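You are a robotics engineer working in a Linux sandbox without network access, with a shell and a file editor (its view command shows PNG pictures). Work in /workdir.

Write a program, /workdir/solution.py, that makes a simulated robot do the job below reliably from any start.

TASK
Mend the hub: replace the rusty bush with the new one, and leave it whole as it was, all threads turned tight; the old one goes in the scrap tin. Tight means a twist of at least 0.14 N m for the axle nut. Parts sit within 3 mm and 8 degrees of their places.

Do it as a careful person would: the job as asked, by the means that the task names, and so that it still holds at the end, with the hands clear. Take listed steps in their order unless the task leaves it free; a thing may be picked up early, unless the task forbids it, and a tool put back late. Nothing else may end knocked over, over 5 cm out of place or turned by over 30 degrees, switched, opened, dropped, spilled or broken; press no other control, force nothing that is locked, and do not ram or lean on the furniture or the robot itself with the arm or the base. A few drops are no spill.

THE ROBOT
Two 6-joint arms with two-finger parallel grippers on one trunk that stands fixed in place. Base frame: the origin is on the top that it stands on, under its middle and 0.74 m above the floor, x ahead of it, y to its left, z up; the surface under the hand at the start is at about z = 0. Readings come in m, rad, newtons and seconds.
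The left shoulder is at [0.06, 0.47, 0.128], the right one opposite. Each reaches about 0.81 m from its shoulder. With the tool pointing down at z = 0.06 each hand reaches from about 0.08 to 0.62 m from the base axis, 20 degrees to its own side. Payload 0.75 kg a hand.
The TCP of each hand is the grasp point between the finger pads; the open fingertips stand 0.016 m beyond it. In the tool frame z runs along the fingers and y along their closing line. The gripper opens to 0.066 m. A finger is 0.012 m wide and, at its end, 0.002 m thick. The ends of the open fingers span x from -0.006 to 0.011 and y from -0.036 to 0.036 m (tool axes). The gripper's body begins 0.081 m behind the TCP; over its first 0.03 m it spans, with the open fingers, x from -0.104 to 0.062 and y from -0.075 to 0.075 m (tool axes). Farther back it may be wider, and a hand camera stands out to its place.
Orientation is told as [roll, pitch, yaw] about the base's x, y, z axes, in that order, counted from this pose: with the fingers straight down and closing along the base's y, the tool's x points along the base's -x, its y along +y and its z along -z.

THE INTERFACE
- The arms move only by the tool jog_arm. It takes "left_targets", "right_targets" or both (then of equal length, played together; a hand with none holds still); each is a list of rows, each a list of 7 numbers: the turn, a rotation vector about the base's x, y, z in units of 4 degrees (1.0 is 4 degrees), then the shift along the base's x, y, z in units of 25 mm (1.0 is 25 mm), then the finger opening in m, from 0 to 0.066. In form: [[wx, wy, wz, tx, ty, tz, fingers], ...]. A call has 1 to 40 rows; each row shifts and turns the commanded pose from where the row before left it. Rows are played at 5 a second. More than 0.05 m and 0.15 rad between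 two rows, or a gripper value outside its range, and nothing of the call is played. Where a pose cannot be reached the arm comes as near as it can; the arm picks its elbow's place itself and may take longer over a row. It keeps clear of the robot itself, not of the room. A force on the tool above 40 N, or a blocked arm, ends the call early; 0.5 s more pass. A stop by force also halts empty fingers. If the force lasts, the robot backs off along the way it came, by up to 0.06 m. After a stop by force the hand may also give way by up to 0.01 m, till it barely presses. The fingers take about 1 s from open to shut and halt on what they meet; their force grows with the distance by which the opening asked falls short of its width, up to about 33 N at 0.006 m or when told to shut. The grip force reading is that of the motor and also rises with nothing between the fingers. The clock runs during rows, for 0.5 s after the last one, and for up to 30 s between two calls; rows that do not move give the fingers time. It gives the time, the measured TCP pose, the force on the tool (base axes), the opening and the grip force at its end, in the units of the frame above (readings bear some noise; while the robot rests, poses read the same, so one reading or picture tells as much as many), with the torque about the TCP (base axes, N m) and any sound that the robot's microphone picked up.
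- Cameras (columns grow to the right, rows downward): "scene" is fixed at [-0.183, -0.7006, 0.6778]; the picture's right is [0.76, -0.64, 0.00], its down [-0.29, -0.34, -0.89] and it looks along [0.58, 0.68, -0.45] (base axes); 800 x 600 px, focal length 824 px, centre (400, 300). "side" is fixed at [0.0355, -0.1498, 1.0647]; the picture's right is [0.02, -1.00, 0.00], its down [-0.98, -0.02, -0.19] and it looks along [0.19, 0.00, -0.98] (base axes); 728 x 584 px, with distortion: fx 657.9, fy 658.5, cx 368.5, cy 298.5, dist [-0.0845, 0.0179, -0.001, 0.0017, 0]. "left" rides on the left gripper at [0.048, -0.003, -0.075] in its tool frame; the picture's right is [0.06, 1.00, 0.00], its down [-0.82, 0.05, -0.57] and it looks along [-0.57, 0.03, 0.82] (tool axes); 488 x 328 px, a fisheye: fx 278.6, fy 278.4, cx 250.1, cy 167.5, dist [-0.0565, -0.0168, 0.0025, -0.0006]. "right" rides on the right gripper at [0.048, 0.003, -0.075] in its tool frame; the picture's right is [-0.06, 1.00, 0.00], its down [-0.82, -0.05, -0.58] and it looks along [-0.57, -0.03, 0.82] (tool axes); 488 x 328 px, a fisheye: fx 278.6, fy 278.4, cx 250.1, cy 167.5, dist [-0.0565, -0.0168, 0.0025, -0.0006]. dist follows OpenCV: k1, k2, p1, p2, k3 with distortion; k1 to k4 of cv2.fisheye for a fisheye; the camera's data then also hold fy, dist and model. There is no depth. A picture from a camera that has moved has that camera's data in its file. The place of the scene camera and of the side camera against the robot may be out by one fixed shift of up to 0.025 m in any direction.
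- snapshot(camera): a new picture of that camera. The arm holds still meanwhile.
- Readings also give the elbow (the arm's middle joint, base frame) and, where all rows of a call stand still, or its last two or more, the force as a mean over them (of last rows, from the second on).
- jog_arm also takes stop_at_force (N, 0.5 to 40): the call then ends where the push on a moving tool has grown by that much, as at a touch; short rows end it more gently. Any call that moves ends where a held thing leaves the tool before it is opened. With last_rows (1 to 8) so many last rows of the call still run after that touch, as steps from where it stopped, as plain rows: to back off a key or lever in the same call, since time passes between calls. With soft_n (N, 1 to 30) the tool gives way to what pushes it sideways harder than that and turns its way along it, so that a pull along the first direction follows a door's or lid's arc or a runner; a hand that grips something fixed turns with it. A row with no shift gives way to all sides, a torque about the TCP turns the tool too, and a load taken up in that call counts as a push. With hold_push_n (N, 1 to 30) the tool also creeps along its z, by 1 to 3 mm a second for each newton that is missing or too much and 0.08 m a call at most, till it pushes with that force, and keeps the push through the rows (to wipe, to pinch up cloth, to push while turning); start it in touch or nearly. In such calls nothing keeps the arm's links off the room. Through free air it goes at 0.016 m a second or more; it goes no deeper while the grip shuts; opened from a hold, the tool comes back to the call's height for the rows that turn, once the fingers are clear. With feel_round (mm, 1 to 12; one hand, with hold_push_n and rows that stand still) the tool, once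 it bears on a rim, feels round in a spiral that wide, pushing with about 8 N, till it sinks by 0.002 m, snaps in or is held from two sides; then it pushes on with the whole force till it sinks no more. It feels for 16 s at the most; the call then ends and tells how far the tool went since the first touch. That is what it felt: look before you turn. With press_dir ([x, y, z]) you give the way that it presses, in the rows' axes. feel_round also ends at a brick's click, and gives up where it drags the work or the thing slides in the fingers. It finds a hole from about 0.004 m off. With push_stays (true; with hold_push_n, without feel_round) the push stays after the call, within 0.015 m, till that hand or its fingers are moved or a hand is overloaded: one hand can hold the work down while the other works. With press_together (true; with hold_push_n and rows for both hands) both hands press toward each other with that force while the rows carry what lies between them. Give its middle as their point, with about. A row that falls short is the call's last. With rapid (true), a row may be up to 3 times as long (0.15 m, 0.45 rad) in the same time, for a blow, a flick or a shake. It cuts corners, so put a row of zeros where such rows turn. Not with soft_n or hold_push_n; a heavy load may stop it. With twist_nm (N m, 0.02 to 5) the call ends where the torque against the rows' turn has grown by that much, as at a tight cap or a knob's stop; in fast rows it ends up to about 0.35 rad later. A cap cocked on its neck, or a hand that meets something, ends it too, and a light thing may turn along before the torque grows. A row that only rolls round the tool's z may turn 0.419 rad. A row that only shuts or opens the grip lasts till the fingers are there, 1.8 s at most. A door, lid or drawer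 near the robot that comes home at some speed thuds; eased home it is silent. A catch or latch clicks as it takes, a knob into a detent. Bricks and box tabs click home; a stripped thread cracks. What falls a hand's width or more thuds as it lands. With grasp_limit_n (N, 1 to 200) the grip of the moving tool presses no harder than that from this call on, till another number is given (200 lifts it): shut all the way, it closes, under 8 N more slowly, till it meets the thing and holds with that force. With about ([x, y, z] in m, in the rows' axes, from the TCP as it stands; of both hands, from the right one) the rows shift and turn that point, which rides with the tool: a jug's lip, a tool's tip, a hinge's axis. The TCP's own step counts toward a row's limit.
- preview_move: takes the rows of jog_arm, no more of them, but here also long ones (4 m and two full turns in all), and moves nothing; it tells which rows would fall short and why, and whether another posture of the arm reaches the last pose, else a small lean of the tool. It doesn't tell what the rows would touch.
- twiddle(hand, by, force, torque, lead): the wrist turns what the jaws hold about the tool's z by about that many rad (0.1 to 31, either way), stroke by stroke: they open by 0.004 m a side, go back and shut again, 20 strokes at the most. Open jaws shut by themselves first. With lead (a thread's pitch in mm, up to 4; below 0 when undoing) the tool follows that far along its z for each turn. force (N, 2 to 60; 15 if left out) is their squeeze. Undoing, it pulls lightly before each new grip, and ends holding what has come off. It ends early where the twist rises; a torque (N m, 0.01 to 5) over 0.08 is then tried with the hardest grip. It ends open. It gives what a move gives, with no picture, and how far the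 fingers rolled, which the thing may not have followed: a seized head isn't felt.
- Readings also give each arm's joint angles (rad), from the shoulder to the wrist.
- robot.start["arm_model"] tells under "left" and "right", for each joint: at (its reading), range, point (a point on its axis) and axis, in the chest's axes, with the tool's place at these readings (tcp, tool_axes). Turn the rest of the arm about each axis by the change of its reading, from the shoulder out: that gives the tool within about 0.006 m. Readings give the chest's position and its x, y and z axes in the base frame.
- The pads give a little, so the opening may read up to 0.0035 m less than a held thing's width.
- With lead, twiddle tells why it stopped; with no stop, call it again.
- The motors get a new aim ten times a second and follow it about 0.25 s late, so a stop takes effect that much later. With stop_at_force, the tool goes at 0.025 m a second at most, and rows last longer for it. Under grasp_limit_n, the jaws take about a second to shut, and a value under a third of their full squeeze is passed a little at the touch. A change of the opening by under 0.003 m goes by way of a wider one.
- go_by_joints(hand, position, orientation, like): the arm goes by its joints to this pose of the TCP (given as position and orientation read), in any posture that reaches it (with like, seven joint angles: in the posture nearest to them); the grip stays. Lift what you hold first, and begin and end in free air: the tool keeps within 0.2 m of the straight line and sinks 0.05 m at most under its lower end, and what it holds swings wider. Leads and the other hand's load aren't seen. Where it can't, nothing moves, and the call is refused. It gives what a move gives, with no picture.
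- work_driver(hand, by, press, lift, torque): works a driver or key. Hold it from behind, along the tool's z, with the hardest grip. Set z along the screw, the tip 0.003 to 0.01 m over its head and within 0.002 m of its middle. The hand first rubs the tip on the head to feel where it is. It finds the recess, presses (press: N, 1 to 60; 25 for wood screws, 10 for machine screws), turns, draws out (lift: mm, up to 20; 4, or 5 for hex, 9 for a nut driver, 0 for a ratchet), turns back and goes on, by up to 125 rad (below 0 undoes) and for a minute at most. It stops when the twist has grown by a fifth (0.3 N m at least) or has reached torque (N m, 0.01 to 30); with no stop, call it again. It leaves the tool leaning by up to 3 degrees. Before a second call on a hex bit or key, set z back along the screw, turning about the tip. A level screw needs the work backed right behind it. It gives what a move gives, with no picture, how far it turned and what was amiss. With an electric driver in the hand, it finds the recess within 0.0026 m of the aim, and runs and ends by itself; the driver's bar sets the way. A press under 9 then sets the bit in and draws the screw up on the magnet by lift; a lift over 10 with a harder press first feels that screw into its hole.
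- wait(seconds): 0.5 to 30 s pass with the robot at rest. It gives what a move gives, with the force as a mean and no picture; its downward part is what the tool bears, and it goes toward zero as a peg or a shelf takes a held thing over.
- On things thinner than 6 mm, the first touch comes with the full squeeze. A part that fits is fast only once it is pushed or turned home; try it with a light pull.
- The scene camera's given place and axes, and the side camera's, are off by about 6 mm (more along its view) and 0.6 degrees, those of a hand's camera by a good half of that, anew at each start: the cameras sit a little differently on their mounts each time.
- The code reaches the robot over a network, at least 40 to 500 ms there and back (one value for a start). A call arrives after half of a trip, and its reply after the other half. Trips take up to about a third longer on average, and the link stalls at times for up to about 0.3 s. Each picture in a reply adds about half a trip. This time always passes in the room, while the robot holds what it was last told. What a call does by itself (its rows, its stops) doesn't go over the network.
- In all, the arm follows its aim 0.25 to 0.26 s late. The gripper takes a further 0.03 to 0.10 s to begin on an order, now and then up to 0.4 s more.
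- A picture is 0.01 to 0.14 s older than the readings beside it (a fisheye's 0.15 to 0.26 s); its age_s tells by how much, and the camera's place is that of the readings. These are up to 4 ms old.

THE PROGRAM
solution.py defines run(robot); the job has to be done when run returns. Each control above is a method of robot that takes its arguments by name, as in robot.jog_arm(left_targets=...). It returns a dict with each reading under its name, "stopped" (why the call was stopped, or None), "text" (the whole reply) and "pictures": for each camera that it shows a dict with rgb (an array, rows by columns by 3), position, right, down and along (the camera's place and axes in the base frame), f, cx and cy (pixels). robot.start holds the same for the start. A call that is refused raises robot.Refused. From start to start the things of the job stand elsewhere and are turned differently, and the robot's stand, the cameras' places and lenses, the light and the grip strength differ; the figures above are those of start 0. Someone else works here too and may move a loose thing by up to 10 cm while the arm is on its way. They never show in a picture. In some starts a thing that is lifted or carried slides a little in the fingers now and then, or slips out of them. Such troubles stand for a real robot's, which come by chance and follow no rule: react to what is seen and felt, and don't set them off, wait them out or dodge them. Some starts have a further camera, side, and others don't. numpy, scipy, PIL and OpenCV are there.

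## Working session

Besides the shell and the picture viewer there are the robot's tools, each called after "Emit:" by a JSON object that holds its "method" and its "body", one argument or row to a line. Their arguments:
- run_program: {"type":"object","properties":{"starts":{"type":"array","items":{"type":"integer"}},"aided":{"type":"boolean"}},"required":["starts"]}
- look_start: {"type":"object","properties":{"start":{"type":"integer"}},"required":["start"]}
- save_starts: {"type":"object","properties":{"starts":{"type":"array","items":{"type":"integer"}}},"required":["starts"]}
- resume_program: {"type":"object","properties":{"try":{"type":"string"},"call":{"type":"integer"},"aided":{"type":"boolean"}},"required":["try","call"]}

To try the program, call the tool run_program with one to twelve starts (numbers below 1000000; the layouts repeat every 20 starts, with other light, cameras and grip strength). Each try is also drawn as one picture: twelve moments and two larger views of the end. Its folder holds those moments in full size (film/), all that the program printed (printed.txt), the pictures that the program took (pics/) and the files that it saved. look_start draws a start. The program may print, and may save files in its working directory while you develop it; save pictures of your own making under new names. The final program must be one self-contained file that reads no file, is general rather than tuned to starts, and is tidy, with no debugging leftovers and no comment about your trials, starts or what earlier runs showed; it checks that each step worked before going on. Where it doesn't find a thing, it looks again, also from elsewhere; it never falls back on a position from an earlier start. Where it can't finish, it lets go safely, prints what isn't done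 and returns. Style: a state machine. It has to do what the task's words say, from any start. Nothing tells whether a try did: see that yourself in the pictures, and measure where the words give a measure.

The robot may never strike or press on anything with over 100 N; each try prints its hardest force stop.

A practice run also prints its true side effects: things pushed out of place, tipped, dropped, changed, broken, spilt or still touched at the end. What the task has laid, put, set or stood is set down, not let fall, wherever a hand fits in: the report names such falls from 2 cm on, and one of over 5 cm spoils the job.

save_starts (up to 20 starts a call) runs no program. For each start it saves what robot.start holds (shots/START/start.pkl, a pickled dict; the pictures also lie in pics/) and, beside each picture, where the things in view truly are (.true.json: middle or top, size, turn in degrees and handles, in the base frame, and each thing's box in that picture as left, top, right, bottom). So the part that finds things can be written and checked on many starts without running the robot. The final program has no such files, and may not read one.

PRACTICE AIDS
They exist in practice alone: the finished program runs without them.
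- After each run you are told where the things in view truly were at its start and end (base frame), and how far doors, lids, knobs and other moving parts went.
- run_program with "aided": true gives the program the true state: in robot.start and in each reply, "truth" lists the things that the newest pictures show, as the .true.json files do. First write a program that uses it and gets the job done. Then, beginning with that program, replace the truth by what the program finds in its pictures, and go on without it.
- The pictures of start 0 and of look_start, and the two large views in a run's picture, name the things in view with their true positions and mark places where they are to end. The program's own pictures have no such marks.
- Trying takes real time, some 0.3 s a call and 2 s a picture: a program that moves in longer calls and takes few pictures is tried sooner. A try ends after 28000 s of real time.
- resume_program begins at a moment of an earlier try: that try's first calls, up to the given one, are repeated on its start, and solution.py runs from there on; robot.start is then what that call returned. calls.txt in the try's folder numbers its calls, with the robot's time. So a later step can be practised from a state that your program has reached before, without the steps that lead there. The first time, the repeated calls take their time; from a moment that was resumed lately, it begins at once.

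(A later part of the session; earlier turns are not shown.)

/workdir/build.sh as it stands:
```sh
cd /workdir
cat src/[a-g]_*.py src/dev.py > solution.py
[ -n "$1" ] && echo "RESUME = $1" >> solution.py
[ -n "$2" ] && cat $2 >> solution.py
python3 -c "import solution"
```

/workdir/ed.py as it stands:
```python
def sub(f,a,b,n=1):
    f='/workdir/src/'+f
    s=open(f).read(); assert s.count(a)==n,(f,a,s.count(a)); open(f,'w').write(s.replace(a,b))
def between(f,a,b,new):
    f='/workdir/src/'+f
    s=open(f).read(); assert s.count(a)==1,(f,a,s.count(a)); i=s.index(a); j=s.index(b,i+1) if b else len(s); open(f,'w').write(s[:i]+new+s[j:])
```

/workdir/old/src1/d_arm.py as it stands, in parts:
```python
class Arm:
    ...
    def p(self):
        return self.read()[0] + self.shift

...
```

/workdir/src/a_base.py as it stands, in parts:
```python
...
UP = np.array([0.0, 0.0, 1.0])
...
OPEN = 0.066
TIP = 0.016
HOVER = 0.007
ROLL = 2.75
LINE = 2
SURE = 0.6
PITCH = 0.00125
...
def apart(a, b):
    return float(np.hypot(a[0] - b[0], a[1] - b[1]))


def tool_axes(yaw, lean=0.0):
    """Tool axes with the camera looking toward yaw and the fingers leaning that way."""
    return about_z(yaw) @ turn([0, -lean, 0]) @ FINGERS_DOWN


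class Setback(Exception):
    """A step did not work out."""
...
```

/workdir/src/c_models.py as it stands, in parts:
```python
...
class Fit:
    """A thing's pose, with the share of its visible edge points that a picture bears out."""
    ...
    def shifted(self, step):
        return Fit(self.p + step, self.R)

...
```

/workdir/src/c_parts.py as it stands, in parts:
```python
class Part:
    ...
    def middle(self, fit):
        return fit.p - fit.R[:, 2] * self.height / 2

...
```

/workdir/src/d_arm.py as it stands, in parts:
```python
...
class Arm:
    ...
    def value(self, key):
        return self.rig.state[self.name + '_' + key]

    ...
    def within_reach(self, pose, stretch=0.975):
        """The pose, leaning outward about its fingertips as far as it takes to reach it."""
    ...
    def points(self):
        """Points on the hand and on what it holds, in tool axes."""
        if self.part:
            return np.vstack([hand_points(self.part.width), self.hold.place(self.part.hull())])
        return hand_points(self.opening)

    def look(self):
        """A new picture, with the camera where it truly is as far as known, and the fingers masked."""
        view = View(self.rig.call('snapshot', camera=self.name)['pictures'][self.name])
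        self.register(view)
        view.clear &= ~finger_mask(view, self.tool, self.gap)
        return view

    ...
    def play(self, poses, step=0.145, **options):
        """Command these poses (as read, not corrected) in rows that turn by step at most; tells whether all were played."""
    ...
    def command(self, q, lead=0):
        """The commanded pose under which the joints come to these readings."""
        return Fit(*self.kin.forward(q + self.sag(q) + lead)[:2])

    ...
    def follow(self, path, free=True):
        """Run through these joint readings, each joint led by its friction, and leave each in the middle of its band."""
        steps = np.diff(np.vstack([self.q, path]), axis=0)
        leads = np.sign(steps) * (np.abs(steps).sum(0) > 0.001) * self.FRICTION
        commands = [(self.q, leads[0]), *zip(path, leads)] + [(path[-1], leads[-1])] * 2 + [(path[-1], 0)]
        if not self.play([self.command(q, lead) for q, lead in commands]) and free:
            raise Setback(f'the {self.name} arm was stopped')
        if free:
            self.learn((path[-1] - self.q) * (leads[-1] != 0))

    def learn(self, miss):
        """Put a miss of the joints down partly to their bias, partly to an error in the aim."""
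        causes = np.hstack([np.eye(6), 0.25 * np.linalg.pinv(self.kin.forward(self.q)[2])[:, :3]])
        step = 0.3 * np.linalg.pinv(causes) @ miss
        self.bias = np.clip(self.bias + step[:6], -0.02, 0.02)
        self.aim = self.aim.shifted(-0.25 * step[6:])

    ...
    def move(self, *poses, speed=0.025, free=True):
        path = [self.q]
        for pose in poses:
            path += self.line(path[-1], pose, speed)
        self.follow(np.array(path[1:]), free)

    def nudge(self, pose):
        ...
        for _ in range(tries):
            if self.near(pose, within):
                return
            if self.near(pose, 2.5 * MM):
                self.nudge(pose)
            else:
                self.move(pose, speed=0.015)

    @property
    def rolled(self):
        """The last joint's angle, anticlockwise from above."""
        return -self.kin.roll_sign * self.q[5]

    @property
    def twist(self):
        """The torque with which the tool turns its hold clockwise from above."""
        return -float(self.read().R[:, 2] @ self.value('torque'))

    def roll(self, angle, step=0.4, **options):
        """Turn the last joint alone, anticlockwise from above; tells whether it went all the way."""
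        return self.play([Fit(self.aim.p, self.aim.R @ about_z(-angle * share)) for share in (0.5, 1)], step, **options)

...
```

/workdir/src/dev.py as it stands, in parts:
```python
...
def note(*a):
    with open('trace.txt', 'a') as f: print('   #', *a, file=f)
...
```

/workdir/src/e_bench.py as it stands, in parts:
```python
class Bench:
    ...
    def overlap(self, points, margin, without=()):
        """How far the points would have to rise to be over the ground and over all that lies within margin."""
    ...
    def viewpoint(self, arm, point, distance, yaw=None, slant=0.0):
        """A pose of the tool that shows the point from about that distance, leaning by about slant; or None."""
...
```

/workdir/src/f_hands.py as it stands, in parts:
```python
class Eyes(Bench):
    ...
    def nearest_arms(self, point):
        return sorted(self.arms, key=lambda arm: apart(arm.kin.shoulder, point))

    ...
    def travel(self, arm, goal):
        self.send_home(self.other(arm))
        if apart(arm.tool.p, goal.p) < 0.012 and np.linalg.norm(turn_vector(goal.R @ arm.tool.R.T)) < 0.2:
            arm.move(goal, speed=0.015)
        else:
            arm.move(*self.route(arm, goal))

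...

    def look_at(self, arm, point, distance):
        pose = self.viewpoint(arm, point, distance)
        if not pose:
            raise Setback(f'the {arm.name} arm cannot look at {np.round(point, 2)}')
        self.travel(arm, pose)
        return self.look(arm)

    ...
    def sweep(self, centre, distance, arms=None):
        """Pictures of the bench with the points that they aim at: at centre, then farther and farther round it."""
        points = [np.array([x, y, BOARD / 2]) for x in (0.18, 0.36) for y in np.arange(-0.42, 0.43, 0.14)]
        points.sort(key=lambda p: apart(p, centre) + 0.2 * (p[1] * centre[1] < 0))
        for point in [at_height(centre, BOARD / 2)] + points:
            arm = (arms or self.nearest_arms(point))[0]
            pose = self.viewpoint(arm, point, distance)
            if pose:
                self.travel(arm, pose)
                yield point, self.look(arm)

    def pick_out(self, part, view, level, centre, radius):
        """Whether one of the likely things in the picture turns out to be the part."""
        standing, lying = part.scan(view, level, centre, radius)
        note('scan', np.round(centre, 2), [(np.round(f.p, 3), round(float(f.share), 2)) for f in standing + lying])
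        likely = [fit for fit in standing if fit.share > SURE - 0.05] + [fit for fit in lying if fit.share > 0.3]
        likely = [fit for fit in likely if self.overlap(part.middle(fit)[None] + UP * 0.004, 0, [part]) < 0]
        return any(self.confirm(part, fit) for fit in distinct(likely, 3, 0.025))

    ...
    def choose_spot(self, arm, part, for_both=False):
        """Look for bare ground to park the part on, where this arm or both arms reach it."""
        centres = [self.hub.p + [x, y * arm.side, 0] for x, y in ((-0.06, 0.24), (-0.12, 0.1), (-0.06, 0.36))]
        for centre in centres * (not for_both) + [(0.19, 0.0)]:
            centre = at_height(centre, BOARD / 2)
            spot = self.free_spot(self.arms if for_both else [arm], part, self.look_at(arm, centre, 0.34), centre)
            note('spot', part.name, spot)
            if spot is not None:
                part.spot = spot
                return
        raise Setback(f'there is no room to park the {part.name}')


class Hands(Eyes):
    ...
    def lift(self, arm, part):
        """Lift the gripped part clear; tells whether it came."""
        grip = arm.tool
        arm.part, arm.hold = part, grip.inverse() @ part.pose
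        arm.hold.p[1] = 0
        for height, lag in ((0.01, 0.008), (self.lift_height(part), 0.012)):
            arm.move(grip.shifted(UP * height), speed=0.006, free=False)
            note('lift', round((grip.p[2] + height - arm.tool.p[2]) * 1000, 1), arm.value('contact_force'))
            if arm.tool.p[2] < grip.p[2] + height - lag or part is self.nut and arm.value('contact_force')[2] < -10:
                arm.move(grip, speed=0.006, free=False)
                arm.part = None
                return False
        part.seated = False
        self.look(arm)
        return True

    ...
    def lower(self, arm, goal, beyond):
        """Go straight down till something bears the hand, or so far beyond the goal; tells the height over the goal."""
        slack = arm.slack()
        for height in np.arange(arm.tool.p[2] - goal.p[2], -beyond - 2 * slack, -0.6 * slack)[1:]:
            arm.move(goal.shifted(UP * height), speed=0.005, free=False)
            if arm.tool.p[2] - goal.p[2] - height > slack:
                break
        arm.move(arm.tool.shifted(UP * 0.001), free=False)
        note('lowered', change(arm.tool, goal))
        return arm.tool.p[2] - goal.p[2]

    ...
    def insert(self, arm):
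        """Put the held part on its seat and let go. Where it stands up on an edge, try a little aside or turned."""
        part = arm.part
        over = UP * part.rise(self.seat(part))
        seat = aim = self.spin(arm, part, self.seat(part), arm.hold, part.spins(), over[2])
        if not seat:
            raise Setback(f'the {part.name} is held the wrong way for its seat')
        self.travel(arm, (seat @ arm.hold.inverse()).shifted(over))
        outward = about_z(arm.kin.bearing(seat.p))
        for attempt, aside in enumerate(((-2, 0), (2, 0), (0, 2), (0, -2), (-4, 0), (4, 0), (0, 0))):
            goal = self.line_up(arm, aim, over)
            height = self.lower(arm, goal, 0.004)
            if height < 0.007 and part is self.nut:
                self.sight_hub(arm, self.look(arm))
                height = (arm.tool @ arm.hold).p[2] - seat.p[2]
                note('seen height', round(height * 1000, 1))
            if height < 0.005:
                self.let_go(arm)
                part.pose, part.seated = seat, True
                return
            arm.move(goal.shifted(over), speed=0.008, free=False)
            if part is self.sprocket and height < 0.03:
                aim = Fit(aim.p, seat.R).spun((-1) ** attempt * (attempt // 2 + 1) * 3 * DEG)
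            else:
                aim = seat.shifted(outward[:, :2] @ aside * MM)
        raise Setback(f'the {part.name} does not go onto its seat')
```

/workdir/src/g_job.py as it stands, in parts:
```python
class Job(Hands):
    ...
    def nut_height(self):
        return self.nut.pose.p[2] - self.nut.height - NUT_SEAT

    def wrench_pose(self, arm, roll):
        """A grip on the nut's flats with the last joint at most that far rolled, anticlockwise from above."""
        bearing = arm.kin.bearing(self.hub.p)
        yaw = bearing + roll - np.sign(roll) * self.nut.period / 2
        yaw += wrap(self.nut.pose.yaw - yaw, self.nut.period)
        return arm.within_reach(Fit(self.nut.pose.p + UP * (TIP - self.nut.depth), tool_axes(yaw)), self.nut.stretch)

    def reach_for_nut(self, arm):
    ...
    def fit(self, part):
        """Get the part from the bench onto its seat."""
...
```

View /workdir/v/a.png

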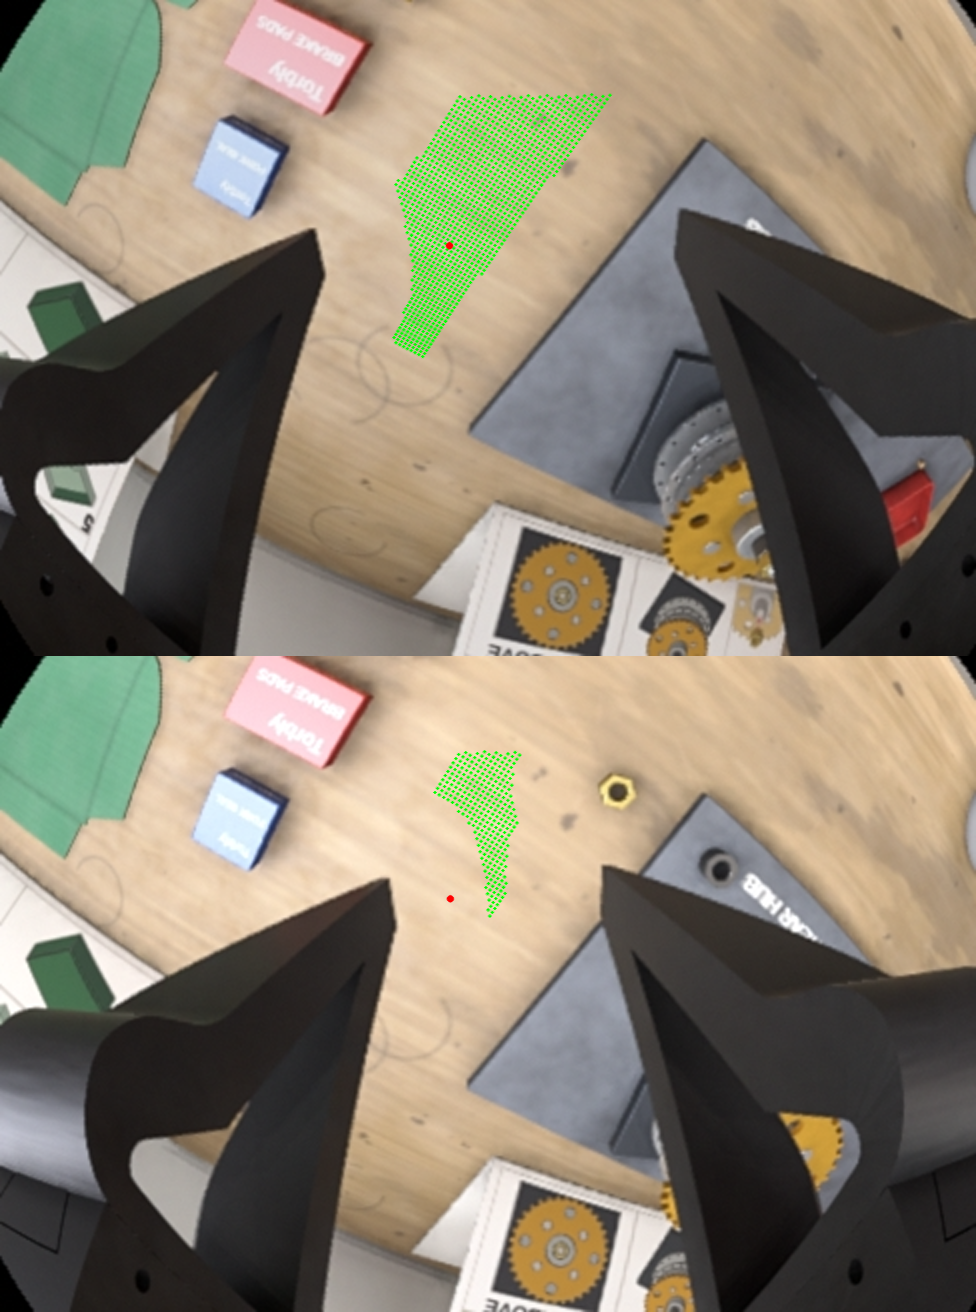

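```bash
cd /workdir && cp -r src old/src6 && cat > e.py <<'E'
from ed import *
# lowering ends on force too
sub('d_arm.py','''        if not self.play([self.command(q, lead) for q, lead in commands]) and free:
            raise Setback(f'the {self.name} arm was stopped')
        if free:
            self.learn((path[-1] - self.q) * (leads[-1] != 0))
''','''        done = self.play([self.command(q, lead) for q, lead in commands])
        if free and not done:
            raise Setback(f'the {self.name} arm was stopped')
        if free:
            self.learn((path[-1] - self.q) * (leads[-1] != 0))
        return done
''')
sub('d_arm.py','''        self.follow(np.array(path[1:]), free)
''','''        return self.follow(np.array(path[1:]), free)
''')
sub('d_arm.py','''    @property
    def rolled(self):''','''    @property
    def upthrust(self):
        return self.value('contact_force')[2]

    @property
    def rolled(self):''')
sub('f_hands.py','''            arm.move(goal.shifted(UP * height), speed=0.005, free=False)
            if arm.tool.p[2] - goal.p[2] - height > slack:
                break
''','''            done = arm.move(goal.shifted(UP * height), speed=0.005, free=False)
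            if not done or arm.tool.p[2] - goal.p[2] - height > slack or arm.upthrust > 10:
                break
''')
sub('f_hands.py','''part is self.nut and arm.value('contact_force')[2] < -10:''','''part is self.nut and arm.upthrust < -10:''')
# wide fingers for overviews
sub('f_hands.py','''    def look_at(self, arm, point, distance):
        pose = self.viewpoint(arm, point, distance)
''','''    def look_at(self, arm, point, distance):
        """A picture of the point; from afar it is taken with the empty fingers out of the way."""
        if distance > 0.2 and not arm.part:
            arm.opening = OPEN
        pose = self.viewpoint(arm, point, distance)
''')
sub('f_hands.py','''            pose = self.viewpoint(arm, point, distance)
            if pose:
                self.travel(arm, pose)
                yield point, self.look(arm)
''','''            if self.viewpoint(arm, point, distance):
                yield point, self.look_at(arm, point, distance)
''')
sub('f_hands.py','''        likely = [fit for fit in likely if self.overlap(part.middle(fit)[None] + UP * 0.004, 0, [part]) < 0]
''','''        likely = [fit for fit in likely if NEAR < fit.p[0] < FAR
                  and self.overlap(part.middle(fit)[None] + UP * 0.004, 0, [part]) < 0]
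''')
sub('a_base.py','''ROLL = 2.75
''','''ROLL = 2.75
NEAR, FAR = 0.06, 0.47
''')
sub('f_hands.py','''        raise Setback(f'there is no room to park the {part.name}')
''','''        if for_both or part.spot is None or self.overlap(part.spot[None], part.radius + 0.02, [part]) > 0:
            raise Setback(f'there is no room to park the {part.name}')
''')
sub('f_hands.py','''"""Look for bare ground to park the part on, where this arm or both arms reach it."""''','''"""Look for bare ground to park the part on, where this arm or both arms reach it; else keep the spot it has."""''')
# deeper grip on a raised nut
sub('g_job.py','''        return arm.within_reach(Fit(self.nut.pose.p + UP * (TIP - self.nut.depth), tool_axes(yaw)), self.nut.stretch)
''','''        depth = self.nut.depth + np.clip(self.nut_height(), 0, 0.002)
        return arm.within_reach(Fit(self.nut.pose.p + UP * (TIP - depth), tool_axes(yaw)), self.nut.stretch)
''')
E
python3 e.py && ./build.sh && sed -n 17,63p runs/033_start16/trace.txt | cut -c1-260
```

```text
   # ===== find_loose_things at call 11
12 34 l [283.4 172.3 175.7] [  0.2   0.7 -53.1] F [ 2 -2 -4] Tz -0.04 gap 66.0    
13 snap4 l
14 37 l [277.  271.5 215.1] [ -0.1   0.1 -42.2] F [ 6 -5  3] Tz -0.01 gap 66.0    
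15 snap5 l
   # tin [0.3152 0.2379 0.04  ] 60
16 41 l [224.3 133.1 161.7] [ -0.    0.1 -63.7] F [-2  4 -2] Tz 0.03 gap 66.0    
17 snap6 l
   # scan [0.25 0.09 0.01] [(array([0.329, 0.187, 0.03 ]), 0.31), (array([0.37 , 0.024, 0.025]), 0.26), (array([ 0.267, -0.015,  0.025]), 0.22), (array([ 0.302, -0.052,  0.035]), 0.32), (array([0.321, 0.198, 0.019]), 0.28), (array([0.378, 0.015, 0.019]), 0.23)
18 44 l [163.3 183.7 164.4] [  0.   -0.5 -69.8] F [ 2 -5  3] Tz -0.06 gap 66.0    
19 snap7 l
   # scan [0.18 0.14 0.01] [(array([ 0.26 , -0.004,  0.033]), 0.31), (array([0.27 , 0.214, 0.03 ]), 0.24), (array([0.246, 0.198, 0.036]), 0.29), (array([0.307, 0.207, 0.032]), 0.29), (array([0.286, 0.226, 0.019]), 0.18), (array([0.201, 0.021, 0.019]), 0.17), (
20 50 l [280.7 399.8 249. ] [ 0.2  0.2 -0.2] F [ 6 -2  2] Tz 0.04 gap 66.0    
21 56 r [173.1 -47.7 161.6] [-0.2  0.2 75.5] F [ 0 -3 -3] Tz 0.02 gap 66.2    
22 snap8 r
   # scan [0.18 0.   0.01] [(array([ 0.307, -0.103,  0.029]), 0.51), (array([0.02 , 0.005, 0.036]), 0.22), (array([0.049, 0.008, 0.034]), 0.22), (array([ 0.265, -0.029,  0.024]), 0.31), (array([0.036, 0.013, 0.019]), 0.22), (array([0.173, 0.167, 0.019]), 0.22)
23 62 r [ 279.9 -399.4  250.7] [ 0.1 -0.3  0.1] F [3 1 5] Tz -0.02 gap 66.2    
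24 67 l [326.5 174.8 162.1] [  0.    0.2 -47.7] F [ 2 -1 -1] Tz 0.01 gap 66.0    
25 snap9 l
   # scan [0.36 0.14 0.01] [(array([0.374, 0.025, 0.024]), 0.26), (array([0.373, 0.264, 0.023]), 0.33), (array([0.505, 0.14 , 0.033]), 0.63), (array([0.455, 0.117, 0.029]), 0.39), (array([0.383, 0.003, 0.019]), 0.26), (array([0.355, 0.26 , 0.019]), 0.24), (arr
26 72 l [496.3 143.6  94. ] [  0.   -0.2 -36.7] F [0 0 1] Tz 0.02 gap 66.0    
27 snap10 l
   # recognise new bush 0.31 [-10.    3.8   7.1] [-0.1 -0.1  0. ]
28 78 l [281.2 399.4 251. ] [-0.  -0.1 -0.1] F [ 4 -3  4] Tz 0.05 gap 66.0    
29 84 r [309.9 -84.9 160.9] [ -0.2 -14.8  57.8] F [-2 -4 -3] Tz -0.05 gap 66.2    
30 snap11 r
   # scan [0.36 0.   0.01] [(array([0.366, 0.046, 0.038]), 0.51), (array([ 0.42 , -0.105,  0.038]), 0.58), (array([0.48 , 0.004, 0.025]), 0.36), (array([0.34 , 0.005, 0.033]), 0.33), (array([0.489, 0.021, 0.019]), 0.35), (array([0.439, 0.043, 0.019]), 0.33), (
31 89 r [ 402.  -128.1  151.5] [-0.1  0.1 45.3] F [ 0  0 -1] Tz 0.0 gap 66.2    
32 snap12 r
   # recognise new bush 0.24 [ 6.3 -6.6 -6.4] [-0. -0. -0.]
33 94 r [ 280.  -399.4  251.4] [ 0.1 -0.4  0.2] F [4 1 5] Tz 0.02 gap 66.2    
34 101 l [471.   44.6  71.2] [  0.1 -19.9 -52.8] F [-7  7 -2] Tz 0.0 gap 66.0    
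35 snap13 l
   # recognise new bush 0.22 [-9.3 -2.2  6.6] [-0.1 -0.1 23.7]
36 104 l [419.1  60.7  69.6] [ -0.1 -19.8 -43.3] F [-2  2 -2] Tz -0.02 gap 66.0    
37 snap14 l
   # recognise new bush 0.19 [ -4.1 -10.4   7.2] [-0.1 -0.1  1.2]
38 110 l [168.  292.7 168.8] [ -0.2   9.6 -57.7] F [ 4 -6  2] Tz 0.02 gap 66.0    
39 snap15 l
   # scan [0.18 0.28 0.01] [(array([0.161, 0.285, 0.037]), 0.32), (array([0.202, 0.332, 0.037]), 0.36), (array([0.252, 0.209, 0.03 ]), 0.43), (array([0.257, 0.23 , 0.035]), 0.25), (array([0.178, 0.272, 0.019]), 0.61), (array([0.155, 0.272, 0.019]), 0.36), (arr
40 117 l [126.8 261.7  68.3] [  0.2 -20.   11.3] F [ 1 -5  0] Tz 0.09 gap 66.0    
41 snap16 l
   # recognise new bush 0.95 [ 2.2 -6.2 -6.8] [-0.1  0.8 -2.8]
42 124 l [279.6 400.6 248.4] [ 0.2  0.2 -0.4] F [ 4 -1  0] Tz -0.04 gap 66.0    
43 128 r [ 241.  -346.7  251.3] [-0.1  5.5 35.1] F [-1  0 -4] Tz -0.02 gap 66.2    
44 snap17 r
   # spot sprocket [ 0.3294 -0.331   0.006 ]
```

```bash
cd /workdir && cat > e.py <<'E'
from ed import *
sub('f_hands.py','''        points.sort(key=lambda p: apart(p, centre) + 0.2 * (p[1] * centre[1] < 0))
''','''        points.sort(key=lambda p: apart(p, centre) + 0.2 * (self.nearest_arms(p) != self.nearest_arms(centre)))
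''')
sub('f_hands.py','''                note('seen height', round(height * 1000, 1))
''','''                note('seen height', round(height * 1000, 1))
                if height < -0.004:
                    raise Setback('the nut does not catch its thread')
''')
E
python3 e.py && ./build.sh
```

```text
(no output)
```

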